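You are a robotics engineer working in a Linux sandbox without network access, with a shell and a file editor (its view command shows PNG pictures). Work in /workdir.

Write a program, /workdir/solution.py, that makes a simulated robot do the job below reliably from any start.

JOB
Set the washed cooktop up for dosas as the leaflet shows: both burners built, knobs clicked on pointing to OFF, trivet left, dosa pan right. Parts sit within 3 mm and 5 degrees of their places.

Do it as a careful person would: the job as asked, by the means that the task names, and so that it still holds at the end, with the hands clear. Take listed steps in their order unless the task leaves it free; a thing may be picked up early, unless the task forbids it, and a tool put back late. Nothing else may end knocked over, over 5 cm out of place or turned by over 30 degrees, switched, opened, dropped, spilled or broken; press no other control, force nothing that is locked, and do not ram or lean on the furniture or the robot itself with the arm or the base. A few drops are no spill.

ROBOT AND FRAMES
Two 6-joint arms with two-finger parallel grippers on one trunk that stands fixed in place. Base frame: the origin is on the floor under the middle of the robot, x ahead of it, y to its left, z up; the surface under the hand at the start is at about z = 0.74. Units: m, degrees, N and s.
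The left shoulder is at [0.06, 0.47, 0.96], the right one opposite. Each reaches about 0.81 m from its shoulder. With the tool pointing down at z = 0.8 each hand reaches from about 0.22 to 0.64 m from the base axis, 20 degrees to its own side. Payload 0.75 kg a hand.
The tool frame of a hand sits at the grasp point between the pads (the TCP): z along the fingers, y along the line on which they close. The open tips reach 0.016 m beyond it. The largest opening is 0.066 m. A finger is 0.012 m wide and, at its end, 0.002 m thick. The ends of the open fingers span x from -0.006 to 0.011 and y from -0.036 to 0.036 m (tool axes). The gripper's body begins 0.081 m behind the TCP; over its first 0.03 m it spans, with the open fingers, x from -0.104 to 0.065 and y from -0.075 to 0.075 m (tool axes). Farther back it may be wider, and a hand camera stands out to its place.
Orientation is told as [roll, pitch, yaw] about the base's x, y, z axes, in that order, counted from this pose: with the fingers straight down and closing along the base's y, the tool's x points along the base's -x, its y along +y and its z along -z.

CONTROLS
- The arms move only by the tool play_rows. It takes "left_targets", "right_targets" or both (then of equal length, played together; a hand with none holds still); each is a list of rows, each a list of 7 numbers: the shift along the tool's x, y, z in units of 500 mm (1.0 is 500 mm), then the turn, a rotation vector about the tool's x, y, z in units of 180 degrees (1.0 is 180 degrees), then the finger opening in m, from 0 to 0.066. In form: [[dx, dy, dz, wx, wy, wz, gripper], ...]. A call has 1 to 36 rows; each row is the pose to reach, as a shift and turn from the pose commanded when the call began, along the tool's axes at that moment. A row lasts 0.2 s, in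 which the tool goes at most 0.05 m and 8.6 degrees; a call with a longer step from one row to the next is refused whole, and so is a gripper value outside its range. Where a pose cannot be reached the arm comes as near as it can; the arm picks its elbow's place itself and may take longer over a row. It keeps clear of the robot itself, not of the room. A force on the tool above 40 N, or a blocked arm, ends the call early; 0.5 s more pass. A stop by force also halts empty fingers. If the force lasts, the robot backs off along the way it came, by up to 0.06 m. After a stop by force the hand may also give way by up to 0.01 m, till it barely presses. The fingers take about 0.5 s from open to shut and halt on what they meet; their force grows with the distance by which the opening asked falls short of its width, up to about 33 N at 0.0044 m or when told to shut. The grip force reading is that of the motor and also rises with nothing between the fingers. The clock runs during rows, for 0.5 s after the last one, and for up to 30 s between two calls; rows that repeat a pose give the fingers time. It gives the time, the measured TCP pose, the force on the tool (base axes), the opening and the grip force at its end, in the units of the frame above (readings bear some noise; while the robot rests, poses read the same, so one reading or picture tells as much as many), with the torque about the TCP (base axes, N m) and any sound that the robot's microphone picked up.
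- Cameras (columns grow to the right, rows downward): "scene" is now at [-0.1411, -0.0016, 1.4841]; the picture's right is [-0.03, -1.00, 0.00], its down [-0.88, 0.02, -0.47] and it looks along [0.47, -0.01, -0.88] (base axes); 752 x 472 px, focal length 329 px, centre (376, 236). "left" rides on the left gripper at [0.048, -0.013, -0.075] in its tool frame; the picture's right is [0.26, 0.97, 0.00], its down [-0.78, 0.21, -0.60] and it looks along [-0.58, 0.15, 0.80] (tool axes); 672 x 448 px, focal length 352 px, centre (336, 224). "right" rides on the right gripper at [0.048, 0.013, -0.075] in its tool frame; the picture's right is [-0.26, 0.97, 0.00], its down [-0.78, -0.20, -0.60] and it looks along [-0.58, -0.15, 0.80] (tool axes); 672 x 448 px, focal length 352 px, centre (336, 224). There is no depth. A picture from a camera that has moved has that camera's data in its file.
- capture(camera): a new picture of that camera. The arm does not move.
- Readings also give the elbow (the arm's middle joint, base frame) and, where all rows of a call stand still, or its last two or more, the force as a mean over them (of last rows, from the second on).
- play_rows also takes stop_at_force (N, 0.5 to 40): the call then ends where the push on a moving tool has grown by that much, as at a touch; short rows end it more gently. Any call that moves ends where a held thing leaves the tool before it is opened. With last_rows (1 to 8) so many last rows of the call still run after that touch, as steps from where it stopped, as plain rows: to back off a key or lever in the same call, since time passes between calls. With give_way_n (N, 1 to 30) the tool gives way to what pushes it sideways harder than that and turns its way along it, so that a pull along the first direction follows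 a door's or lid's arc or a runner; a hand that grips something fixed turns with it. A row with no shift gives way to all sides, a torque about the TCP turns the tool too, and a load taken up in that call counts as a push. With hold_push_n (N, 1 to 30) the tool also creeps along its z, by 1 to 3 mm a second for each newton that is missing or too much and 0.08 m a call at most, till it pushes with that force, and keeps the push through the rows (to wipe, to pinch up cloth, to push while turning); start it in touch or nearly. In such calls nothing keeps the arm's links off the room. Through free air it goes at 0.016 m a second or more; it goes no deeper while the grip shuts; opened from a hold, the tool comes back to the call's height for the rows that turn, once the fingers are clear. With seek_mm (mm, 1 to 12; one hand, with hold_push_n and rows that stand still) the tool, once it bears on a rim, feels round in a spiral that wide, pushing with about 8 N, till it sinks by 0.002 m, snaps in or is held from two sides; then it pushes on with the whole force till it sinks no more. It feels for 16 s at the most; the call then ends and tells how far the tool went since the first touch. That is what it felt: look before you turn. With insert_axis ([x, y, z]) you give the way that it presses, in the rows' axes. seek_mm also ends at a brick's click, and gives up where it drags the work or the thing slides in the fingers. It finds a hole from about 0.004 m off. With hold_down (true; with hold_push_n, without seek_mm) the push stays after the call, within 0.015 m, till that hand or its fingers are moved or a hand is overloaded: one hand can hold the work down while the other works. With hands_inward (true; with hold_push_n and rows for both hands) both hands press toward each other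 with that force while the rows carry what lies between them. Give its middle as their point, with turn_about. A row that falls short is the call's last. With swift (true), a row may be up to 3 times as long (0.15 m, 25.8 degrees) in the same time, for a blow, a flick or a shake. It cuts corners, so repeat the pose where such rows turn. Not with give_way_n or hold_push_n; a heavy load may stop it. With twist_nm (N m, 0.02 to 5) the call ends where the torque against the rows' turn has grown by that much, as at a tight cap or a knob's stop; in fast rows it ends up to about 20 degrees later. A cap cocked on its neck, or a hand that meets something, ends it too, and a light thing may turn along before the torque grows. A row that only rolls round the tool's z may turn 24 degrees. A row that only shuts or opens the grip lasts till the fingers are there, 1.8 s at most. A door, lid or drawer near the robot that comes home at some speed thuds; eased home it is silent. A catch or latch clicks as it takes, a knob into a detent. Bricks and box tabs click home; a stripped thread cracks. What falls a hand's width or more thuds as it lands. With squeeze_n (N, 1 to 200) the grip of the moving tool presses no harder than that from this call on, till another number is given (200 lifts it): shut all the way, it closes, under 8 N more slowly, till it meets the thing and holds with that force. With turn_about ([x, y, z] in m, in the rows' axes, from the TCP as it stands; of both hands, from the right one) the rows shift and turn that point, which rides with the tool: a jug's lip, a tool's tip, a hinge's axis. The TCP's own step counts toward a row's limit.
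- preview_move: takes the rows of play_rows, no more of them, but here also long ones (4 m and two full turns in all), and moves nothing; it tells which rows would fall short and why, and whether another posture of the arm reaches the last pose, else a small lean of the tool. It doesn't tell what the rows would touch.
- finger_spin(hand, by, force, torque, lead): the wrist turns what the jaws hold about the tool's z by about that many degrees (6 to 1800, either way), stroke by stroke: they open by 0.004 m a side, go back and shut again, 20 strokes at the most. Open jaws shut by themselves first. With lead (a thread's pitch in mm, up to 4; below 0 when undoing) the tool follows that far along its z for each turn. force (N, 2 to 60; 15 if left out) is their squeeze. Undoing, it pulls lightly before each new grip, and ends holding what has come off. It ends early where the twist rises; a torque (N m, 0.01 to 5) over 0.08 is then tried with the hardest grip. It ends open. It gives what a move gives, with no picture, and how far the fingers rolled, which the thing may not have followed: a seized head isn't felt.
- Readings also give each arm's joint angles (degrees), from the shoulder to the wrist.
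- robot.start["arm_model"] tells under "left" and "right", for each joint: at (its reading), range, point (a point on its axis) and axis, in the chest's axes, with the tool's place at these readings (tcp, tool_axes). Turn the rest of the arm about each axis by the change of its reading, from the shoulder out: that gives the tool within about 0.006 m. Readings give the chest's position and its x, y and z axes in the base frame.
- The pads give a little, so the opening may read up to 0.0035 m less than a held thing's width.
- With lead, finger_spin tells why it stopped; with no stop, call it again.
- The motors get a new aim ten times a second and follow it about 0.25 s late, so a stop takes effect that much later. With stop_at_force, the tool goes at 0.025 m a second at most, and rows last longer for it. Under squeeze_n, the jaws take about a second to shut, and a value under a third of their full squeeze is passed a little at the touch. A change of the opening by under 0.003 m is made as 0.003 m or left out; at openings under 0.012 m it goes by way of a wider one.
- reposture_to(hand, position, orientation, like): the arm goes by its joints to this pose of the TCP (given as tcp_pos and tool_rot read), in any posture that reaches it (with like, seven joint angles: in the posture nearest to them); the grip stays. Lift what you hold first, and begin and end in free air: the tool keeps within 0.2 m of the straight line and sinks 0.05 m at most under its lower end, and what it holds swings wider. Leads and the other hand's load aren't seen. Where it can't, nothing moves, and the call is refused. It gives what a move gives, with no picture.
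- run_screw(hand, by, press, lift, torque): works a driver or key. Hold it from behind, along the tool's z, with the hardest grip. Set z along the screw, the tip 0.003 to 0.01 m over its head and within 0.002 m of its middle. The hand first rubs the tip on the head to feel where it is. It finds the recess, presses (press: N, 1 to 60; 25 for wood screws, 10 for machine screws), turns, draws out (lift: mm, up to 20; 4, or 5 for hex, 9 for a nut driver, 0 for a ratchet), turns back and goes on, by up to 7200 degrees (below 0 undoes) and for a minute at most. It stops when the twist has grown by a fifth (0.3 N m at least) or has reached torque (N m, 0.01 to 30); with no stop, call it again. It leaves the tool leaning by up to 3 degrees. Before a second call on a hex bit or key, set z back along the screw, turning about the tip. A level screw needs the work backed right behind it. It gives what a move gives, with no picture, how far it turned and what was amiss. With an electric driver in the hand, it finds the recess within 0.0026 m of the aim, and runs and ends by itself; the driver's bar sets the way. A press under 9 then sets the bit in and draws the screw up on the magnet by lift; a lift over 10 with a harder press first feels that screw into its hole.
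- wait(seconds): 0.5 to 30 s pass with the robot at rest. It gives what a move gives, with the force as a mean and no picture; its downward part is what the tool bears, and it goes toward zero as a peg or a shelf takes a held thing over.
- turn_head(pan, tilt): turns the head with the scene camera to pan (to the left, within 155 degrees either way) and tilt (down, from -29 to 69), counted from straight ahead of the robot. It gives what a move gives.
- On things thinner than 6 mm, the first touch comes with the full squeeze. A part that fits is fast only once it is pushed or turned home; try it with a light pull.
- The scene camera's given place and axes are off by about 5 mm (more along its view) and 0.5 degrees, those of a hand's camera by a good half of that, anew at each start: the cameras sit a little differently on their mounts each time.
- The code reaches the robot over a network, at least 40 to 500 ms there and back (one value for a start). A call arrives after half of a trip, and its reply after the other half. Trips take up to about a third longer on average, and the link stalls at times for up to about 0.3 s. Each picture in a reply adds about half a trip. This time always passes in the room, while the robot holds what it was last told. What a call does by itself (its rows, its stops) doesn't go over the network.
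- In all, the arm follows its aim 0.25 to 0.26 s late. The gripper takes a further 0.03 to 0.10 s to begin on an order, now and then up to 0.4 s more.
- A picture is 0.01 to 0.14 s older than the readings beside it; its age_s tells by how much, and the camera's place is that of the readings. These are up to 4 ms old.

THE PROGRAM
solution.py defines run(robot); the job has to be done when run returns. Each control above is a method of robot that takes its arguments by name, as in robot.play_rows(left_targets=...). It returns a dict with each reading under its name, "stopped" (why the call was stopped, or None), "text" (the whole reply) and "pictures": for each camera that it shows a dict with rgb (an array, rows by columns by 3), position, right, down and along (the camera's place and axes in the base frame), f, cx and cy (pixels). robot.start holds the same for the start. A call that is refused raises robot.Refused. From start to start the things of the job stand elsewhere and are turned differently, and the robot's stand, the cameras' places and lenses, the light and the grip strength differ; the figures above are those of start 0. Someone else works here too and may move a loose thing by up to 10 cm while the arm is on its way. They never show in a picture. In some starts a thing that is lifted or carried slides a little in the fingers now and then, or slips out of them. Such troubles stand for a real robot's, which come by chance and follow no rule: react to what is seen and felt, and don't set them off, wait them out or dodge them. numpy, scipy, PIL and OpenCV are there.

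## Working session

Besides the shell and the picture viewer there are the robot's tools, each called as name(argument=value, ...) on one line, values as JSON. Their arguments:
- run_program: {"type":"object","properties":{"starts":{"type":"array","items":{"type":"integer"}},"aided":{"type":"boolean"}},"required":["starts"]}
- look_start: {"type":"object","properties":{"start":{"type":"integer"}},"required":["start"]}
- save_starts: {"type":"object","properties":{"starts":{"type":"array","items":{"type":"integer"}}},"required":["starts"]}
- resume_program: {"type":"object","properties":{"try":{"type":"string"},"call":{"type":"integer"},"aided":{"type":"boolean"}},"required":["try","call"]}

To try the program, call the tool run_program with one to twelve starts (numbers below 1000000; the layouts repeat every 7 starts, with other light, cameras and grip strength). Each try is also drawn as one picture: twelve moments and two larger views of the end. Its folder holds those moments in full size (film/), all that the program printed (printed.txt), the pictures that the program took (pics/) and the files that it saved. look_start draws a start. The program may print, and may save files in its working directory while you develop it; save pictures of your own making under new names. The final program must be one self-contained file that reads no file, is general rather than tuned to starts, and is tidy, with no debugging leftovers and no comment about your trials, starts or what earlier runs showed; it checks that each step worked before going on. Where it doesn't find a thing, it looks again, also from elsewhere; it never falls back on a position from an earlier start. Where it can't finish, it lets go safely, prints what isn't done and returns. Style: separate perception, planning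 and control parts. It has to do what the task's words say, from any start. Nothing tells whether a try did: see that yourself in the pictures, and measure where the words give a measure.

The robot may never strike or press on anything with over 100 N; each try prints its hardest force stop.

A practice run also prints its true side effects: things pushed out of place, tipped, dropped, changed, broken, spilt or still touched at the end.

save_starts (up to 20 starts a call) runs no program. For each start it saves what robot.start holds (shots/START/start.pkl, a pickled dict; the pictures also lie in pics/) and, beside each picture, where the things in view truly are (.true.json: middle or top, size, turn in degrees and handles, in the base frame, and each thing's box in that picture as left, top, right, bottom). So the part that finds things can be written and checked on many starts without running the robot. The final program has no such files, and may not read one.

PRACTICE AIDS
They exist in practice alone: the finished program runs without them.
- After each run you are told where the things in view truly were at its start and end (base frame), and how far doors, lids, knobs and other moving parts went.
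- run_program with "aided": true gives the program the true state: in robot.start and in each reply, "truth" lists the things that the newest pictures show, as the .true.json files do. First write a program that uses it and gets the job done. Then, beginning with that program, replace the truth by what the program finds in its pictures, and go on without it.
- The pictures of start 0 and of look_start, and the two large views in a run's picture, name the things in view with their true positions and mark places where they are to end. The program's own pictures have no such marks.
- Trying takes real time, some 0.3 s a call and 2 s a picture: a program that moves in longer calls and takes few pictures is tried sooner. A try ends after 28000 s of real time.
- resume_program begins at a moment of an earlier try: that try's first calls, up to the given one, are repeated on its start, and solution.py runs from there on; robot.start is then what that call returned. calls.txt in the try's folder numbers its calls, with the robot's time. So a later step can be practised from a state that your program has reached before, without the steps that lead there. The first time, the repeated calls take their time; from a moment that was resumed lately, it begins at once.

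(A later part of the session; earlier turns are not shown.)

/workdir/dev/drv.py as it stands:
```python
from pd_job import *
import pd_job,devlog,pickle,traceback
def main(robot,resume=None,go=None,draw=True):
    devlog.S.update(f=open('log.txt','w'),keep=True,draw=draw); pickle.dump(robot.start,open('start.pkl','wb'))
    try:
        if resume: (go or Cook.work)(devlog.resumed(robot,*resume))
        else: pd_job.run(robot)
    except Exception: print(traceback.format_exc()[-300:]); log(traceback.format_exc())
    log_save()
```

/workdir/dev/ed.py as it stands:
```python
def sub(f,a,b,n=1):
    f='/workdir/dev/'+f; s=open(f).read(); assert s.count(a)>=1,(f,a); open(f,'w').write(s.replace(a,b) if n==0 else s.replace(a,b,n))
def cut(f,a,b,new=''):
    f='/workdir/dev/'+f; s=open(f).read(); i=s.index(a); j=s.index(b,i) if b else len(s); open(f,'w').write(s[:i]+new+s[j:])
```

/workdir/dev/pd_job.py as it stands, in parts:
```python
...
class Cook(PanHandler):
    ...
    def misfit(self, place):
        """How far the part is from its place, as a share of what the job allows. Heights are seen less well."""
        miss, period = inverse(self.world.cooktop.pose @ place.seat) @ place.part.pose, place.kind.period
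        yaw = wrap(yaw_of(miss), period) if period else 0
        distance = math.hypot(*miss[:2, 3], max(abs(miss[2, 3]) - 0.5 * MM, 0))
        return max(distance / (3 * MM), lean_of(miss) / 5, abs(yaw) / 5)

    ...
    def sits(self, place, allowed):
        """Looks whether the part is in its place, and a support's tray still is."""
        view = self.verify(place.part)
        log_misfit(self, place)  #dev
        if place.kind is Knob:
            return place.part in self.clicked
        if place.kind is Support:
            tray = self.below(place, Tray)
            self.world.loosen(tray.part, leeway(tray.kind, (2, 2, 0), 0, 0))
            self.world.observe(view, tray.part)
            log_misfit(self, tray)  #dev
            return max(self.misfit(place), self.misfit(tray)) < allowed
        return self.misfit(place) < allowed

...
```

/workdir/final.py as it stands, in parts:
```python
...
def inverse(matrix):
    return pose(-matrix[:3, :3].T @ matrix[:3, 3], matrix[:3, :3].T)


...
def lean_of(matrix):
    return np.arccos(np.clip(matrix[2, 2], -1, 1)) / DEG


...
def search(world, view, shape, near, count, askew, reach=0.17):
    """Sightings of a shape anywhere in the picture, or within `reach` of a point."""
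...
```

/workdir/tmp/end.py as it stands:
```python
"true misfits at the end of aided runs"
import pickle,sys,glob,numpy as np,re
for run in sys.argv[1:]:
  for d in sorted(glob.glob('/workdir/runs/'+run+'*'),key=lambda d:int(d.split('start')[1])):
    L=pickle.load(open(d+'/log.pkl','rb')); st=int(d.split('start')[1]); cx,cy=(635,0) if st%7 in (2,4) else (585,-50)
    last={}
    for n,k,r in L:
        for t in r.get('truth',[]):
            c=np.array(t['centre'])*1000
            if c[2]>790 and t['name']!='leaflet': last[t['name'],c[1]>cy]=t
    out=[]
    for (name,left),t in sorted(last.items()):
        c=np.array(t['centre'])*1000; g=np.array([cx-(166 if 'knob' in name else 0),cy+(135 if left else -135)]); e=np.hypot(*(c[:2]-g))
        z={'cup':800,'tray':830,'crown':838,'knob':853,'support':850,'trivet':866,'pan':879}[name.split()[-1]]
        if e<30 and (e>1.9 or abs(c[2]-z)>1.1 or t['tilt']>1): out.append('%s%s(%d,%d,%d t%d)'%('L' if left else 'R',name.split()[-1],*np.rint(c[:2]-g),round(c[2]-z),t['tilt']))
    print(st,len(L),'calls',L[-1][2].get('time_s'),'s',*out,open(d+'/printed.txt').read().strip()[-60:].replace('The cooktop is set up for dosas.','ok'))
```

```bash
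cd /workdir; grep -v "settle\|sighting\|short\|cooktop" runs/091_start90/log.txt | cut -c1-200 | head -70
```

```text
[53 0s] ===== right burner cup right  deliver tilt 15 15 w 57.4 cost 1.01 goal [   0.  -135.   -69.9] 50
[56 173s]   fit right burner cup  OK sup 0.759 len 218 sur 1.06 [ 0.76  0.49  0.78  0.04 -0.22 -0.01] sd [0.38 0.36 0.26 0.32 0.34 0.2 ]
[58 177s]   fit right burner cup  BAD sup 0.0182 len 229 sur 0.201 [-0.1  -0.02  0.02 -0.   -0.    0.01] sd [0.44 0.44 0.49 0.34 0.35 0.19]
[58 177s]   fit right burner cup  BAD sup 0.0888 len 229 sur 0.883 [ 5.86  5.33  0.   -0.07  0.07 -0.01] sd [1.09 1.11 0.82 1.02 1.03 0.21]
[58 177s] MISSING burner cup [335.7  -22.78 742.62]
[58 177s] SETBACK the burner cup is not where it was
[61 188s]   fit right burner cup  OK sup 0.657 len 123 sur 0.583 [ 0.23 -0.06  0.74 -0.01  0.14 -0.09] sd [0.5  0.24 0.97 0.42 0.35 0.38]
[61 188s] found ToppledCup [345.58 -91.08 743.06] -81.4 0.127 1.46 False
[61 188s] ===== right burner cup right adjust lay_clear tilt 30 30 w 30 cost 5.96 goal [-148.    0.    0.] -60
[63 201s]   fit right burner cup  OK sup 0.563 len 146 sur 1.3 [ 1.02 -0.23 -1.51 -0.07 -0.07 -0.09] sd [0.25 0.39 0.44 0.44 0.25 0.3 ]
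[65 205s]   fit right burner cup  OK sup 0.593 len 227 sur 2.56 [-0.39 -0.87 -0.12  0.07 -0.06 -0.44] sd [0.08 0.23 0.1  0.44 0.12 0.17]
[65 205s] TRUTH before ToppledCup [346. -89. 765.] z [720. 810.] yaw -124 tilt 73 | est-true [-0.49 -2.73  7.74] dyaw 42.2 lean 0.0677
[66 209s] at grip [-0.47  1.22 -0.33  0.14 -0.1   0.06] dz -0.321
[67 211s] gap 30.4 32.2
[67 211s] aside [-10.   0.  12.]
[69 214s]   fit right burner cup held OK sup 0.69 len 154 sur 2.28 [ 1.22  1.41  0.47  8.28 -0.69 -1.13] sd [0.08 0.06 0.04 0.06 0.09 3.06]
[69 214s] gap 30.4 in hand [ 1.08  2.61  1.02  8.24 -0.82 -1.25] [-1.1, -2.6, -3.5]
[69 214s] INHAND lifted true [27.01 -3.87 -3.52] est [24.65 -0.56  1.87]
[69 214s] TRUTH lifted Cup [331. -90. 803.] z [758. 847.] yaw -131 tilt 73 | est-true [-1.01 -0.39  1.43] dyaw 0 lean 72.6
[71 219s]   fit right burner cup held OK sup 0.725 len 154 sur 0.995 [-0.22  0.34 -0.05  0.19  0.26  0.01] sd [0.07 0.07 0.04 0.06 0.07 3.1 ]
[71 219s] gap 30.3 in hand [ 0.89  2.92  1.01  8.43 -0.56 -1.22] [-3.9, -4.7, -3.0]
[73 222s]   fit right burner cup held OK sup 0.695 len 154 sur 0.816 [-0.09  0.25 -0.08  0.08  0.15  0.  ] sd [0.05 0.07 0.04 0.05 0.05 3.11]
[73 222s] INHAND hover true [26.55 -2.59 -4.48] est [24.57 -0.87  2.06]
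[73 222s] TRUTH hover Cup [435. -46. 897.] z [852. 941.] yaw -104 tilt 74 | est-true [-0.48 -0.1   1.2 ] dyaw 0 lean 73.3
[75 228s] down [0.14 0.61 0.16] [ 0.12 -0.11 -0.05] [-3.0, -3.3, -1.4]
[77 230s] INHAND down true [27.43 -2.67 -4.2 ] est [24.57 -0.87  2.06]
[77 230s] TRUTH down Cup [435. -47. 860.] z [815. 904.] yaw -104 tilt 74 | est-true [-1.18  0.45  1.42] dyaw 0 lean 73.2
[79 235s] ===== right burner cup right  deliver tilt 43.1 30 w 57.4 cost 1.61 goal [   0.  -135.   -69.9] 0
[82 244s]   fit right burner cup  BAD sup 0.171 len 240 sur 2.78 [-0.51 -8.05  0.23  0.15  0.12 -2.74] sd [0.35 0.35 0.72 0.63 0.4  0.38]
[82 244s]   fit right burner cup  OK sup 0.761 len 238 sur 2.04 [ -2.69 -11.84  -1.02   0.13   0.62  -9.87] sd [0.19 0.54 0.29 1.18 0.26 0.39]
[82 244s] WIDER burner cup 0
[82 244s] TRUTH wider ToppledCup [424. -50. 859.] z [816. 903.] yaw -35 tilt 73 | est-true [-0.12 -3.79  7.  ] dyaw -35 lean 0.755
[84 248s]   fit right burner cup  OK sup 0.759 len 318 sur 0.632 [ 0.11 -0.03  0.21 -0.01 -0.03  0.11] sd [0.09 0.53 0.1  1.18 0.13 0.37]
[84 248s] TRUTH before ToppledCup [424. -50. 859.] z [816. 903.] yaw -35 tilt 73 | est-true [-0.13 -3.86  7.14] dyaw -34.9 lean 0.734
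[85 253s] at grip [-1.31 -0.88 -0.12 -0.04 -0.14 -0.18] dz -0.816
[86 254s] gap 56.3 32.5
[86 254s] aside [ 0.  0. 12.]
[88 258s]   fit right burner cup held OK sup 0.64 len 254 sur 0.692 [-0.31 -0.73  0.56  0.2  -0.07  0.17] sd [0.12 0.06 0.05 0.07 0.09 3.64]
[88 258s] gap 56.3 in hand [-1.54  0.22 -0.2   0.25  0.07 -0.  ] [-0.2, -0.4, -3.8]
[88 258s] INHAND lifted true [16.18 -0.03 14.91] est [14.97  0.07 21.67]
[88 258s] TRUTH lifted Cup [423. -52. 896.] z [852. 939.] yaw -35 tilt 73 | est-true [-1.34 -0.3   1.39] dyaw 0 lean 73.4
[90 265s]   fit right burner cup held OK sup 0.54 len 253 sur 0.736 [-0.71 -0.1   0.32 -0.16  0.32 -0.  ] sd [0.14 0.09 0.06 0.09 0.12 3.67]
[90 265s] gap 56.3 in hand [-2.23  0.12  0.1   0.09  0.39 -0.01] [-0.8, 0.5, -3.1]
[92 268s]   fit right burner cup held OK sup 0.571 len 255 sur 0.452 [ 0.12 -0.13 -0.06 -0.12 -0.05  0.  ] sd [0.13 0.07 0.06 0.08 0.1  3.69]
[92 268s] INHAND hover true [10.58 -4.09 18.58] est [15.2   0.01 21.23]
[92 268s] TRUTH hover Cup [ 586. -184.  836.] z [799. 873.] yaw 11 tilt 1 | est-true [-2.78  0.25  2.53] dyaw 0 lean 0.144
[94 274s] down [0.21 0.45 0.39] [ 0.12  0.14 -0.02] [-1.1, 0.8, 1.9]
[96 275s] INHAND down true [10.39 -4.2  18.03] est [15.2   0.01 21.23]
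[96 275s] TRUTH down Cup [ 586. -185.  801.] z [764. 837.] yaw 11 tilt 0 | est-true [-2.67  0.35  1.95] dyaw 0 lean 0.135
[100 286s]   fit right burner cup  OK sup 0.805 len 219 sur 0.912 [ 0.32  0.1   0.57 -0.11 -0.06 -0.  ] sd [0.44 0.43 0.22 0.39 0.39 0.17]
[100 286s] MISFIT right burner cup [0.32 0.11 0.49] lean 0.124 yaw 0
[100 286s] TRUTH left Cup [ 585. -185.  800.] z [764. 837.] yaw 11 tilt 0 | est-true [-1.58  0.02  3.02] dyaw 0 lean 0.0825
```

```bash
cd /workdir; grep -n "left pan support" runs/090_start89/log.txt | cut -c1-200; grep -v "settle\|sighting\|short\|cooktop" runs/090_start89/log.txt | awk '/===== left pan support/{p=1} p' | head -60 | cut -c1-200; python3 tmp/end.py 090_start89
```

```text
508:[264 650s]   fit left pan support  OK sup 0.899 len 310 sur 1.22 [ 1.61  0.53 -1.34  0.06  0.09 -0.17] sd [0.1  0.09 0.24 0.2  0.21 0.14]
510:[266 654s]   fit left pan support  OK sup 0.821 len 274 sur 1.38 [ 0.21 -0.16  0.05 -0.29  0.06  0.05] sd [0.12 0.09 0.26 0.13 0.19 0.09]
519:[271 664s]   fit left pan support held OK sup 0.811 len 234 sur 2.11 [ 2.82  0.12  1.01 -0.27  0.41  0.26] sd [0.11 0.1  0.26 0.1  0.22 0.1 ]
525:[273 671s]   fit left pan support held OK sup 0.818 len 234 sur 1.08 [-0.07  0.15 -0.98 -0.25  0.51  0.13] sd [0.1  0.1  0.27 0.11 0.22 0.11]
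529:[275 674s]   fit left pan support held OK sup 0.816 len 234 sur 0.283 [ 0.04  0.01 -0.06  0.03  0.09  0.01] sd [0.09 0.1  0.25 0.1  0.2  0.1 ]
637:[328 774s] ===== left pan support left  deliver tilt 24 24 w 53.5 cost 2.19 goal [ -0.22 134.97   1.  ] -135
640:[331 786s]   fit left pan support  OK sup 0.815 len 544 sur 3.18 [ 3.28 -0.65 -1.98  0.04  0.31 -0.27] sd [0.06 0.08 0.09 0.04 0.05 0.04]
642:[333 790s]   fit left pan support  OK sup 0.754 len 383 sur 1.61 [ 0.47 -0.45 -0.11 -0.14 -0.   -0.1 ] sd [0.05 0.13 0.12 0.05 0.05 0.06]
649:[337 797s]   fit left pan support held OK sup 0.713 len 264 sur 1.11 [-1.37 -0.74  0.25 -0.11  0.03 -0.27] sd [0.03 0.16 0.17 0.06 0.09 0.08]
656:[340 808s]   fit left pan support held OK sup 0.726 len 264 sur 0.192 [ 0.02 -0.15 -0.1  -0.05 -0.05 -0.02] sd [0.03 0.14 0.15 0.06 0.09 0.07]
661:[342 811s]   fit left pan support held OK sup 0.763 len 263 sur 0.564 [ 0.04 -0.17  0.19  0.03  0.12  0.1 ] sd [0.04 0.13 0.13 0.05 0.07 0.08]
672:[348 825s]   fit left pan support  OK sup 0.8 len 742 sur 2.65 [-0.03  1.42  1.54 -0.69 -0.21  0.38] sd [0.04 0.04 0.09 0.07 0.07 0.04]
673:[348 825s] MISFIT left pan support [-0.13 -1.25  1.26] lean 0.716 yaw 0.389
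[328 774s] ===== left pan support left  deliver tilt 24 24 w 53.5 cost 2.19 goal [ -0.22 134.97   1.  ] -135
[331 786s]   fit left pan support  OK sup 0.815 len 544 sur 3.18 [ 3.28 -0.65 -1.98  0.04  0.31 -0.27] sd [0.06 0.08 0.09 0.04 0.05 0.04]
[333 790s]   fit left pan support  OK sup 0.754 len 383 sur 1.61 [ 0.47 -0.45 -0.11 -0.14 -0.   -0.1 ] sd [0.05 0.13 0.12 0.05 0.05 0.06]
[333 790s] TRUTH before Support [345. 455. 755.] z [740. 771.] yaw -40 tilt 0 | est-true [ 3.83 -1.    1.53] dyaw -0.22 lean 0.168
[334 793s] at grip [1.35 0.18 1.04 0.02 0.29 0.12] dz -1.5
[335 794s] gap 54 32.8
[335 794s] aside [ 0.  0. 12.]
[337 797s]   fit left pan support held OK sup 0.713 len 264 sur 1.11 [-1.37 -0.74  0.25 -0.11  0.03 -0.27] sd [0.03 0.16 0.17 0.06 0.09 0.08]
[337 797s] gap 54 in hand [-1.16  0.07  1.7   0.18 -0.01 -0.15] [3.5, 0.2, -3.9]
[337 797s] INHAND lifted true [ 7.25 72.52 10.63] est [ 6.99 72.16 10.31]
[337 797s] TRUTH lifted Support [346. 453. 794.] z [778. 810.] yaw -40 tilt 0 | est-true [ 3.98 -0.65  1.93] dyaw -0.302 lean 0.48
[340 808s]   fit left burner crown  OK sup 0.581 len 463 sur 1.22 [ 0.47 -0.01 -0.43 -0.09 -0.02 -0.03] sd [0.1  0.04 0.11 0.13 0.13 0.17]
[340 808s]   fit left pan support held OK sup 0.726 len 264 sur 0.192 [ 0.02 -0.15 -0.1  -0.05 -0.05 -0.02] sd [0.03 0.14 0.15 0.06 0.09 0.07]
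[340 808s] gap 54 in hand [-1.14 -0.08  1.6   0.13 -0.06 -0.17] [1.8, -2.9, -3.5]
[342 811s]   fit left burner crown  OK sup 0.66 len 380 sur 2.17 [ 0.25  0.03 -0.38 -0.07  0.2  -0.02] sd [0.12 0.05 0.1  0.12 0.11 0.17]
[342 811s]   fit left pan support held OK sup 0.763 len 263 sur 0.564 [ 0.04 -0.17  0.19  0.03  0.12  0.1 ] sd [0.04 0.13 0.13 0.05 0.07 0.08]
[342 811s] INHAND hover true [ 4.17 74.48 12.44] est [ 7.24 72.09 10.11]
[342 811s] TRUTH hover Support [588.  85. 866.] z [850. 883.] yaw 136 tilt 0 | est-true [-0.51 -0.04  2.4 ] dyaw -0.917 lean 0.356
[343 814s] laid [-0.22  0.26  2.78] [0.11 0.13 0.05]
[344 814s] INHAND down true [ 3.08 74.2  11.82] est [ 7.24 72.09 10.11]
[344 814s] TRUTH down Support [586.  84. 854.] z [838. 869.] yaw 135 tilt 0 | est-true [-0.83  0.71  1.43] dyaw -0.261 lean 0.154
[348 825s]   fit left burner crown  OK sup 0.543 len 343 sur 0.732 [-0.01  0.03  0.22  0.   -0.02 -0.  ] sd [0.08 0.08 0.28 0.13 0.11 0.11]
[348 825s]   fit left pan support  OK sup 0.8 len 742 sur 2.65 [-0.03  1.42  1.54 -0.69 -0.21  0.38] sd [0.04 0.04 0.09 0.07 0.07 0.04]
[348 825s] MISFIT left pan support [-0.13 -1.25  1.26] lean 0.716 yaw 0.389
[348 825s] TRUTH left Support [586.  84. 852.] z [835. 868.] yaw 135 tilt 1 | est-true [ 2.01 -0.43  1.93] dyaw 0.216 lean 0.719
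[348 825s]   fit left drip tray  OK sup 0.586 len 361 sur 1.73 [-0.17  0.99 -0.61  0.16  0.11  0.01] sd [0.09 0.09 0.22 0.27 0.26 0.12]
[348 825s] MISFIT left drip tray [-0.91  0.83 -0.35] lean 0.247 yaw 0
[348 825s] TRUTH left Tray [584.  85. 830.] z [823. 838.] yaw -59 tilt 0 | est-true [2.21 0.45 2.03] dyaw 0 lean 0.273
[348 825s] CHECKPOINT 348
[348 825s] ===== left trivet right  deliver tilt 8 8 w 17 cost 9.15 goal [-148.    0.    0.] -120
[351 838s]   fit right trivet  OK sup 0.408 len 753 sur 1.9 [ 1.67  0.79 -0.87 -0.05  0.28  0.08] sd [0.1  0.15 0.29 0.24 0.25 0.15]
[353 842s]   fit right trivet  OK sup 0.443 len 682 sur 2.15 [ 0.52  0.65  0.35 -0.02  0.1  -0.29] sd [0.07 0.11 0.17 0.19 0.15 0.12]
[353 842s] TRUTH before Trivet [ 281. -291.  745.] z [740. 749.] yaw -87 tilt 0 | est-true [0.29 0.63 1.31] dyaw -0.574 lean 0.308
[354 846s] at grip [ 0.82  1.26  0.85 -0.18  0.08 -0.04] dz -0.964
[355 848s] gap 16.3 33.2
[355 848s] aside [ 0.  0. 12.]
[357 850s]   fit right trivet held OK sup 0.494 len 388 sur 1.09 [ 1.22  0.12  0.7  -0.19  0.19  0.27] sd [0.11 0.12 0.18 0.26 0.16 0.18]
[357 850s] gap 16.3 in hand [-0.09 -0.54  1.78 -0.27  0.37  0.21] [1.9, 1.1, -1.2]
[357 850s] INHAND lifted true [  9.81 -48.67  10.79] est [  9.9  -48.26  10.04]
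[357 850s] TRUTH lifted Trivet [ 282. -293.  785.] z [780. 790.] yaw -87 tilt 0 | est-true [0.5  0.23 2.04] dyaw -0.253 lean 0.608
[359 857s]   fit right trivet held OK sup 0.427 len 392 sur 0.795 [-0.02  0.3  -0.06  0.54 -0.01 -0.21] sd [0.1  0.14 0.18 0.26 0.16 0.17]
[359 857s] gap 16.3 in hand [-0.1  -0.24  1.73  0.27  0.36 -0.01] [5.4, 5.7, -0.8]
[361 860s]   fit right trivet held OK sup 0.44 len 390 sur 0.372 [-0.    0.01  0.04  0.12  0.06 -0.04] sd [0.1  0.14 0.16 0.23 0.14 0.16]
[361 860s] INHAND hover true [  8.51 -48.31  12.4 ] est [ 10.16 -48.27  10.01]
[361 860s] TRUTH hover Trivet [437. -50. 849.] z [844. 855.] yaw -120 tilt 1 | est-true [ 1.99 -0.39  3.44] dyaw -0.219 lean 0.0878
[362 862s] laid [0.27 0.55 2.28] [0.03 0.08 0.32]
[363 862s] INHAND down true [  8.34 -48.3   11.94] est [ 10.16 -48.27  10.01]
[363 862s] TRUTH down Trivet [437. -50. 840.] z [835. 845.] yaw -120 tilt 0 | est-true [ 2.07 -0.45  2.95] dyaw -0.505 lean 0.086
[365 867s] ===== left trivet left  deliver tilt 24 24 w 17 cost 1.63 goal [ -0.  135.   28.3] -90
[368 881s]   fit left trivet  OK sup 0.407 len 763 sur 2.13 [-0.98 -0.09  1.65  0.14 -0.45 -0.02] sd [0.09 0.08 0.31 0.33 0.33 0.14]
[370 884s]   fit left trivet  OK sup 0.379 len 678 sur 0.607 [ 0.07 -0.01  0.11  0.03 -0.15  0.03] sd [0.08 0.08 0.21 0.19 0.2  0.1 ]
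[370 884s] TRUTH before Trivet [437. -50. 840.] z [835. 844.] yaw -120 tilt 0 | est-true [1.82 1.16 1.53] dyaw -0.177 lean 0.445
[371 888s] at grip [-0.43  0.63  0.02 -0.04  0.11 -0.24] dz -0.19
[372 890s] gap 16.3 32.7
[372 890s] aside [ 0.  0. 12.]
[374 892s]   fit left trivet held OK sup 0.384 len 328 sur 1.06 [ 1.32 -0.    0.22 -0.14  0.2   0.2 ] sd [0.13 0.11 0.21 0.43 0.24 0.25]
[374 892s] gap 16.3 in hand [ 0.7   0.18  0.26 -0.25  0.33 -0.01] [-1.0, 1.4, -1.7]
[374 892s] INHAND lifted true [10.9  48.21 17.56] est [10.8  49.13 16.41]
[374 892s] TRUTH lifted Trivet [438. -50. 879.] z [875. 884.] yaw -120 tilt 0 | est-true [0.87 0.65 2.55] dyaw 0.124 lean 0.208
[376 896s]   fit left trivet held OK sup 0.353 len 330 sur 1.15 [-0.29 -0.31 -0.12  0.27  0.18 -0.41] sd [0.13 0.14 0.23 0.42 0.23 0.28]
89 469 calls 1137.7 s Lsupport(1,-1,2 t1) ok
```

```bash
cd /workdir; cat > tmp/sup.py <<'E'
import re,glob,numpy as np
rows=[]
for f in sorted(glob.glob('runs/0[789]*/log.txt')):
    if f<'runs/072': continue
    L=open(f).read().split('\n')
    for i,l in enumerate(L):
        if 'MISFIT' in l and 'pan support' in l and 'TRUTH' in L[i+1] and 'not in view' not in L[i+1]:
            v=[float(x) for x in re.search(r'support \[(.*?)\]',l).group(1).split()]; lean=float(re.search(r'lean (\S+)',l).group(1))
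            z=[float(x) for x in re.search(r' z \[(.*?)\]',L[i+1]).group(1).split()]; t=float(re.search(r'tilt (\S+)',L[i+1]).group(1))
            tr=[x for x in L[i+1:i+5] if 'MISFIT' in x and 'tray' in x]
            rel=np.nan
            if tr: tv=[float(x) for x in re.search(r'tray \[(.*?)\]',tr[0]).group(1).split()]; rel=np.hypot(v[0]-tv[0],v[1]-tv[1])
            rows.append((f.split('/')[1],v[2],lean,rel,z[0],z[1],t,np.hypot(*v[:2])))
seated=[r for r in rows if r[5]<=866 and r[6]==0]; rid=[r for r in rows if r not in seated]
a=np.array([r[1:] for r in seated]); print(len(a),'z',np.percentile(a[:,0],[0,5,50,95,99,100]),'lean',np.percentile(a[:,1],[50,95,99,100]),'rel',np.nanpercentile(a[:,2],[50,95,99,100]))
for r in rid: print(r[0],np.round(r[1:],2))
E
python3 tmp/sup.py
```

```text
192 z [-0.6     0.05    0.325   0.61    0.6909  0.71  ] lean [0.097   0.169   0.19563 0.21   ] rel [1.54312453 4.85305955 5.275734   5.51893106]
077_start58 [  2.03   1.23   4.21 834.   871.     1.     1.71]
077_start58 [1.40e+00 7.90e-01 6.14e+00 8.35e+02 8.69e+02 1.00e+00 1.85e+00]
077_start58 [1.36e+00 8.10e-01 7.09e+00 8.35e+02 8.69e+02 1.00e+00 7.90e-01]
077_start58 [1.24e+00 6.90e-01 6.09e+00 8.35e+02 8.69e+02 1.00e+00 1.57e+00]
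077_start58 [1.18e+00 6.70e-01 5.67e+00 8.35e+02 8.69e+02 1.00e+00 1.80e+00]
077_start58 [1.11e+00 6.30e-01 4.94e+00 8.34e+02 8.69e+02 1.00e+00 6.30e-01]
077_start58 [1.02e+00 6.40e-01 5.60e+00 8.34e+02 8.69e+02 1.00e+00 1.41e+00]
077_start58 [1.19e+00 6.60e-01 5.61e+00 8.34e+02 8.69e+02 1.00e+00 1.37e+00]
077_start58 [1.13e+00 6.90e-01 5.60e+00 8.34e+02 8.69e+02 1.00e+00 1.75e+00]
077_start59 [1.09e+00 6.10e-01 2.61e+00 8.34e+02 8.69e+02 1.00e+00 1.67e+00]
077_start61 [1.42e+00 5.80e-01 3.46e+00 8.35e+02 8.69e+02 1.00e+00 1.38e+00]
078_start3 [  1.53   0.92   9.76 834.   870.     1.     9.27]
078_start3 [  1.56   0.92   9.76 834.   870.     1.     9.37]
078_start3 [1.14e+00 5.80e-01 3.63e+00 8.35e+02 8.68e+02 1.00e+00 9.80e-01]
078_start4 [  1.87   0.9    8.96 835.   870.     1.    12.56]
078_start4 [  2.21   0.89   7.99 835.   870.     1.    12.61]
089_start73 [  1.4    0.88   2.19 835.   869.     1.     1.83]
090_start89 [1.26e+00 7.20e-01 2.22e+00 8.35e+02 8.68e+02 1.00e+00 1.26e+00]
```

```bash
cd /workdir/dev; python3 - <<'E'
from ed import *
sub('pd_job.py','''        """Looks whether the part is in its place, and a support's tray still is."""''','''        """Looks whether the part is in its place, and a support's tray still is. A support that leans rides on it."""''')
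sub('pd_job.py','''            return max(self.misfit(place), self.misfit(tray)) < allowed
''','''            riding = lean_of(inverse(self.world.cooktop.pose) @ place.part.pose) > 0.4
            return max(self.misfit(place), self.misfit(tray), 0.9 * riding) < allowed
''')
E
cd ..; cat > solution.py <<'E'
import sys; sys.path.insert(0,'/workdir/dev')
from drv import *
def run(robot):
    main(robot,('090_start89',328),None,draw=False)
E
ls runs/090_start89/*.pkl | tr '\n' ' '
```

```text
runs/090_start89/log.pkl runs/090_start89/start.pkl runs/090_start89/state_033.pkl runs/090_start89/state_054.pkl runs/090_start89/state_076.pkl runs/090_start89/state_116.pkl runs/090_start89/state_139.pkl runs/090_start89/state_161.pkl runs/090_start89/state_182.pkl runs/090_start89/state_234.pkl runs/090_start89/state_261.pkl runs/090_start89/state_328.pkl runs/090_start89/state_348.pkl runs/090_start89/state_386.pkl runs/090_start89/state_415.pkl runs/090_start89/state_429.pkl runs/090_start89/state_437.pkl runs/090_start89/state_450.pkl 
```

resume_program(try="090_start89", call=328, aided=true)

```text
start 89: the program ran to its end; ended at 1150 s after 154 calls; force stops 0; side effects: none; picture: runs/092_start89/film.png
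truly, at the start (base frame, m): burner cup middle [0.348, 0.085, 0.776], turned -108.0 degrees; washed drip tray middle [0.288, 0.23, 0.747], turned -90.0 degrees; brass burner crown middle [0.341, -0.128, 0.748], turned -126.0 degrees; washed pan support middle [0.613, 0.321, 0.755], turned -93.0 degrees; burner cup middle [0.327, -0.003, 0.776], turned -108.0 degrees; washed drip tray middle [0.299, -0.509, 0.747], turned -105.0 degrees; brass burner crown middle [0.226, -0.068, 0.748], turned -88.0 degrees; washed pan support middle [0.345, 0.455, 0.755], turned -40.0 degrees; washed trivet middle [0.281, -0.291, 0.745], turned -87.0 degrees; washed dosa pan middle [0.624, -0.47, 0.753], turned -6.0 degrees; cooktop knob middle [0.219, 0.051, 0.756], turned -21.0 degrees; cooktop knob middle [0.247, -0.145, 0.756], turned 176.0 degrees
truly, at the end (base frame, m): burner cup middle [0.585, 0.085, 0.8], turned -147.0 degrees; washed drip tray middle [0.584, 0.085, 0.83], turned -59.0 degrees; washed pan support middle [0.585, -0.185, 0.85], turned -135.0 degrees; washed drip tray middle [0.585, -0.185, 0.83], turned -33.0 degrees; brass burner crown middle [0.585, 0.086, 0.838], turned 32.0 degrees; washed pan support middle [0.585, 0.085, 0.85], turned 136.0 degrees; washed trivet middle [0.585, 0.086, 0.866], turned -91.0 degrees; washed dosa pan middle [0.586, -0.185, 0.879], turned -66.0 degrees; cooktop knob middle [0.419, 0.085, 0.853], turned -90.0 degrees; cooktop knob middle [0.419, -0.185, 0.853], turned -90.0 degrees; leaflet middle [0.849, -0.05, 0.993], turned -90.0 degrees
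```

```bash
cd /workdir; cat dev/p8b_pan.py; sed -n 1,140p dev/pc_pan.py
```

```text
from p8_grips import *  #dev

# ======================================================================================
# Planning 3: the pan. It takes two hands to bear it, but it lies where only the right one reaches.
# So that hand drags it to the mouth of the lane in front of the cooktop, stands it on its rim and
# pushes it up the lane, the table bearing it all the while. Then both hands lift it.
# The pan's x points to the ear that the right hand pinches.
# ======================================================================================

LANE_MOUTH = (PLATFORM[:, 0].max() + 0.155, -0.52)
LAUNCH_YAW, LANE_YAW, MEETING_Y = -73, -83, -0.16
RIM_GRIPS = grips((112, 0, 14.5), 90, 4.7, 15, (0, -15, 15, -30, 30), lean=47, depth=8)
RIM_GRIP = grips((112, 0, 14.5), 90, 5.3, 24, (-3,), lean=56, depth=11)[0].turned(205)
WEDGE = 35


def ear_pinch(wedge):
    """The tool's pose for pinching the ear from its side. While the pan lies flat the hand has to come from
    above, with the ear wedged aslant between the fingers; it squares up as the pan is stood on its rim."""
    square = rot_y(-3.4) @ rot_z(200) @ rot_x(90)
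    axes, overlap = square @ rot_x(wedge), 0.032
    gap = overlap * math.tan(wedge * DEG) + 0.004 / math.cos(wedge * DEG)
    edge = np.array([0.15, 0, 0.0205]) - 0.021 * square[:, 2]
    return pose(edge + axes @ ((0, gap / 2, overlap) - FINGERTIP), axes)


EAR_PINCH = Grip([ear_pinch(0)], ear_pinch(0), [ear_pinch(0)], 4.5 * MM, 18 * MM, 0.0)
WEDGED_PINCH = replace(EAR_PINCH, taking=[ear_pinch(WEDGE)], opening=34 * MM)


def launch_pose(world):
    return flat_pose(*LANE_MOUTH, world.table_height, LAUNCH_YAW)


def at_launch(world, where):
    miss = difference(launch_pose(world), where)
    return norm(miss[:2]) < 0.018 and abs(miss[5]) < 10 * DEG


def sliding(*corners):
    """Flat poses close together, from each of these to the next."""
    path = [corners[0]]
    for first, last in zip(corners, corners[1:]):
        shift, swing = (last - first)[:3, 3], wrap(yaw_of(last) - yaw_of(first))
        path += [flat_pose(*(first[:3, 3] + share * shift), yaw_of(first) + share * swing)
                 for share in stepped(0, 1, 1 + int(norm(shift) / 0.03 + abs(swing) / 12))]
    return path


def reach_along(hand, relief, path, grip):
    """For how many of the pan's poses the hand can keep a grip, and at what cost."""
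    cost, count = stance_cost(hand, relief, [path[0] @ grip.holding], grip.opening), 0
    while np.isfinite(cost) and count < len(path):
        tool = path[count] @ grip.holding
        if joint_margin(hand.joints_for(tool)) < 3 or room(relief, tool, grip.opening) < 0.01:
            break
        count += 1
    for count in range(count, 1, -1):
        tools = [step @ grip.holding for step in path[:count]]
        last = stance_cost(hand, relief, tools[-1:], grip.opening)
        if np.isfinite(last) and leg_through(hand, tools) is not None:
            return count, grip.cost + cost + last
    return 0, np.inf


def plan_drag(world, pan):
    """The grip on the rim and the pan's path that bring it nearest to the lane's mouth."""
    relief, hand, goal = Relief(world, [pan]), world.hands["right"], launch_pose(world)
    x, y, z = goal[:3, 3]
    wide = [flat_pose(x + 0.08, y - 0.02, z, yaw_of(end)) for end in (pan.pose, goal)]
    aside = shifted(pan.pose, (0, -0.05, 0))
    for corners in ([], wide, [aside, *wide]) if pan.pose[0, 3] < x + 0.06 else (wide, [aside, *wide]):
        path = sliding(pan.pose, *corners, goal)
        if any(relief.above(apply(step, pan.shape.skin), 0.005).min() < -0.004 for step in path[1:]):
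            continue
        options = [grip.turned(angle) for angle in range(0, 360, 15) if abs(wrap(angle, 180)) > 25 for grip in RIM_GRIPS]
        reaches = [reach_along(hand, relief, path, grip) for grip in options]
        best = min(range(len(options)), key=lambda index: reaches[index][1] - 2 * reaches[index][0]
                   - 20 * (reaches[index][0] == len(path)))
        if reaches[best][0]:
            return options[best], path[:reaches[best][0]]
    return None


def attitude(yaw, pitch, roll):
    """The pan's axes with the pinched ear raised by `pitch` and the side toward the hand by `roll`."""
    return rot_z(yaw) @ rot_y(-pitch) @ rot_x(-roll)


def standing(shape, x, y, floor, *angles):
    """The pan's pose with its lowest point at the height `floor`."""
    axes = attitude(*angles)
    return pose((x, y, floor - (shape.skin @ axes[2]).min()), axes)


def rolled(shape, start, floor, attitudes):
    """The pan's poses as it rolls through these attitudes without sliding."""
    path = [start]
    for axes in attitudes:
        low = shape.skin[np.argmin(shape.skin @ (axes + path[-1][:3, :3])[2])]
        x, y, _ = apply(path[-1], low) - axes @ low
        path.append(pose((x, y, floor - (shape.skin @ axes[2]).min()), axes))
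    return path[1:]


def stepped(first, last, count):
    return np.linspace(first, last, count + 1)[1:]


def plan_rearing(world, pan):
    """The load on the hand and its pose, for each step of standing the pan on its rim and pushing it up the lane."""
    corners = ((0, 0), (20, 20), (45, 45), (45, 88), (-10, 88))
    here, yaw = pan.pose, yaw_of(pan.pose)
    steps = [(0.0, here @ ear_pinch(WEDGE))]
    for first, last, load in zip(corners, corners[1:], (6.5, 6.0, 2.0, 0.0)):
        angles = stepped(first, last, 10)
        path = rolled(pan.shape, here, world.table_height, [attitude(yaw, *pair) for pair in angles])
        steps += [(load, step @ ear_pinch(max(WEDGE - roll, 0))) for step, (_, roll) in zip(path, angles)]
        here = path[-1]
    lane = (PLATFORM[:, 0].max() + apply(world.cooktop.pose, (Cooktop.FRONT, 0, 0))[0]) / 2 - 0.01
    path = [standing(pan.shape, x, y, world.table_height, heading, *corners[-1])
            for x, y, heading in stepped((*here[:2, 3], yaw), (lane, MEETING_Y, LANE_YAW), 16)]
    return steps + [(-3.0, step @ EAR_PINCH.holding) for step in path]


def bearings(pan):
    """The pan's x, y, the height of its lowest point, and its attitude."""
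    angles = Rotation.from_matrix(pan.pose[:3, :3]).as_euler("ZYX", degrees=True) * [1, -1, -1]
    return np.r_[pan.pose[:2, 3], apply(pan.pose, pan.shape.skin)[:, 2].min(), angles]


def plan_lift(pan, goal):
    """The pan's poses from the lane up to the height that it is carried at."""
    first = bearings(pan)
    last = np.r_[first[:2], goal[2, 3] + 0.036, 0.8 * first[3:] + [0.2 * yaw_of(goal), 0, 0]]
    return [standing(pan.shape, *step) for step in stepped(first, last, 12)]


def plan_carry(pan, goal):
    """The pan's poses across to a place over its goal, while it is levelled."""
    last = (*goal[:2, 3], goal[2, 3] + 0.03, yaw_of(goal), 0, 0)
    return [standing(pan.shape, *step) for step in stepped(bearings(pan), last, 12)]


def nearest(poses, here):
    return int(np.argmin([norm(difference(here, other) * np.repeat([1, 0.15], 3)) for other in poses]))
from pb_hands import *  #dev

# ======================================================================================
# Control 4: moving the pan.
# ======================================================================================

PAN_SHARES = {"left": 8.9, "right": 6.1}  # N, of its weight
PAN_PLAY = spread((6, 6, 3), (3, 2, 4))  # in the fingers
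LANDING_DRIFT = np.array([2 * MM, 0, 0])  # it comes to rest this much farther away than it seems to hover


def borne_pose(holds):
    """Where the pan is by the arms that hold it: their grips fix a line in it, their turns the roll about that."""
    inner, outer = (np.array([apply(tool, FINGERTIP) for tool in tools])
                    for tools in (holds.values(), [arm.tool for arm in holds]))
    axes = Rotation.from_matrix([(arm.tool @ inverse(hold))[:3, :3] for arm, hold in holds.items()]).mean().as_matrix()
    axes = turn(np.cross(unit(axes @ (inner[1] - inner[0])), unit(outer[1] - outer[0]))) @ axes
    return pose(outer.mean(0) - axes @ inner.mean(0), axes)


class PanHandler(Handler):
    def expect_pan(self, pan, where, shift_mm=6, turn_deg=3):
        self.world.put(pan, where, spread(shift_mm, turn_deg))

    def spot_pan(self, view, pan):
        """Its outline half fits at several poses close together, so the best of those is taken."""
        as_expected = self.world.match(view, pan)
        self.world.loosen(pan, PAN_PLAY)
        if self.world.match(view, pan) < as_expected + 0.06:
            self.world.loosen(pan, -PAN_PLAY)
        return self.world.observe(view, pan)

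    def seek_pan(self, pan):
        """Looks from the head whether the standing pan has swung about the pinched ear."""
        view = self.glance()
        fit = swung(view, pan.shape, pan.pose, apply(EAR_PINCH.holding, FINGERTIP))
        log("seek", fit.merit, fit.support, self.world.match(view, pan), difference(pan.pose, view.eye @ fit.pose) / U6)  #dev
        if fit.support > 0.6 and fit.merit > self.world.match(view, pan) + 0.15:
            self.expect_pan(pan, view.eye @ fit.pose, 5, 3)
        log_truth(self, pan, "sought")  #dev

    def look_round(self, arm, pan):
        """Looks at the standing pan with the free hand, from where its outline shows well."""
        for tool in viewpoints(arm.hand, Relief(self.world), pan.pose[:3, 3], 0.36, 55, -150)[:20:7]:
            self.take_route(arm, tool)
            if self.spot_pan(self.get_bearings(arm), pan):
                log_truth(self, pan, "vantage")  #dev
                return
        raise Setback("the pan is not where it should stand")

    def choose_ear(self, pan, yaw):
        """Both ears look alike: counts the one that lies nearer to this yaw as the pan's x."""
        if abs(wrap(yaw_of(pan.pose) - yaw)) > 90:
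            self.world.put(pan, pan.pose @ flat_pose(0, 0, 0, 180), leeway(pan.shape, (1, 1, 1), 0.5, 1))

    def drag(self, arm, pan, grip, path):
        """Leads the pan over the table by its rim. Where it is seen to lag, the hand aims farther."""
        self.approach(arm, pan, grip)
        self.reach_in(arm, pan.pose @ grip.holding)
        arm.set_opening(0, rows=4, squeeze_n=FULL_SQUEEZE)
        log("rim gap", arm.gap / MM)  #dev
        self.check_hold(arm, grip)
        hold, goal = inverse(pan.pose) @ arm.tool, path[-1]
        path = [pan.pose, *path[1:]]
        for _ in range(3):
            arm.follow([leg_through(arm.hand, [arm.tool] + [step @ hold for step in path[1:]])], 1.5 * SLOW, free=False)
            self.check_hold(arm, grip)
            end = arm.tool @ inverse(hold)
            self.world.put(pan, flat_pose(*end[:2, 3], pan.pose[2, 3], yaw_of(end)), leeway(pan.shape, (8, 8, 1), 0.5, 5))
            seen = self.spot(self.snap(arm), pan)
            log("wanted", goal[:3, 3] / MM, yaw_of(goal), "got", pan.pose[:3, 3] / MM, yaw_of(pan.pose), seen); log_truth(self, pan, "dragged")  #dev
            lag = (goal - pan.pose)[:3, 3] * [1, 1, 0]
            if not seen or norm(lag) < 7 * MM or not at_launch(self.world, goal):
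                break
            path = sliding(end, shifted(path[-1], lag))
        arm.relax()
        self.world.loosen(pan, leeway(pan.shape, (3, 3, 0.1), 0.1, 3))
        arm.set_opening(grip.opening)
        arm.glide(backed(arm.tool, NEAR), CARRY)
        self.verify(pan)

    def fetch(self, arm, pan):
        """Drags the pan to the mouth of the lane."""
        for _ in range(6):
            self.choose_ear(pan, LAUNCH_YAW / 2)
            log("pan at", pan.pose[:3, 3] / MM, yaw_of(pan.pose)); log_truth(self, pan, "fetch")  #dev
            if at_launch(self.world, pan.pose):
                return
            plan = plan_drag(self.world, pan)
            if plan is None:
                break
            self.drag(arm, pan, *plan)
        raise Setback("the pan can't be brought within reach of both hands")

    def lead_ear(self, arm, steps):
        for load, stage in groupby(steps, key=lambda step: step[0]):
            arm.load = load
            tools = [tool for _, tool in stage]
            arm.follow([leg_through(arm.hand, [arm.tool, *tools])], SLOW, free=False)
            log("reared", arm.gap / MM, (arm.tool - tools[-1])[:3, 3] / MM, difference(tools[-1], arm.tool)[3:] / DEG, self.link.readings[arm.name + "_contact_force"])  #dev
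            self.check_pinches(arm)

    def pinch_ear(self, arm, pan, grip):
        self.approach(arm, pan, grip)
        arm.glide(pan.pose @ grip.taking[0], SLOW, free=False)
        log("at ear", difference(pan.pose @ grip.taking[0], arm.tool) / U6)  #dev
        arm.set_opening(0, rows=6, squeeze_n=FULL_SQUEEZE)
        log("ear gap", arm.gap / MM)  #dev
        self.check_pinches(arm)

    def pinch_rim(self, arm, pan):
        """Pinches the rim of the pan that the other hand holds."""
        def stance(back):
            return backed(pan.pose @ RIM_GRIP.holding, back)

        arm.opening = OPEN
        if lean_of(pan.pose) > 30:
            self.look_round(arm, pan)
        self.take_route(arm, stance(FAR if lean_of(pan.pose) > 30 else NEAR))
        arm.opening = RIM_GRIP.opening
        arm.glide(stance(NEAR), SLOW)
        self.spot_pan(self.snap(arm), pan)
        log_truth(self, pan, "join")  #dev
        arm.glide(stance(0.025), SLOW)
        arm.settle(stance(0.025), FINGERTIP, tolerance=1.5 * MM)
        arm.glide(stance(0), SLOW, free=False)
        log("at rim", difference(stance(0), arm.tool) / U6)  #dev
        arm.set_opening(0, rows=4, squeeze_n=FULL_SQUEEZE)
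        log("rim gap", arm.gap / MM)  #dev
        self.check_hold(arm, RIM_GRIP)

    def join(self, arm, pan):
        """Has the second hand pinch the standing pan, in up to three tries."""
        for tries_left in (2, 1, 0):
            try:
                return self.pinch_rim(arm, pan)
            except Setback:
                log("SETBACK in join", why())  #dev
                self.back_off(arm)
                self.world.loosen(pan, spread(5, 3))
```

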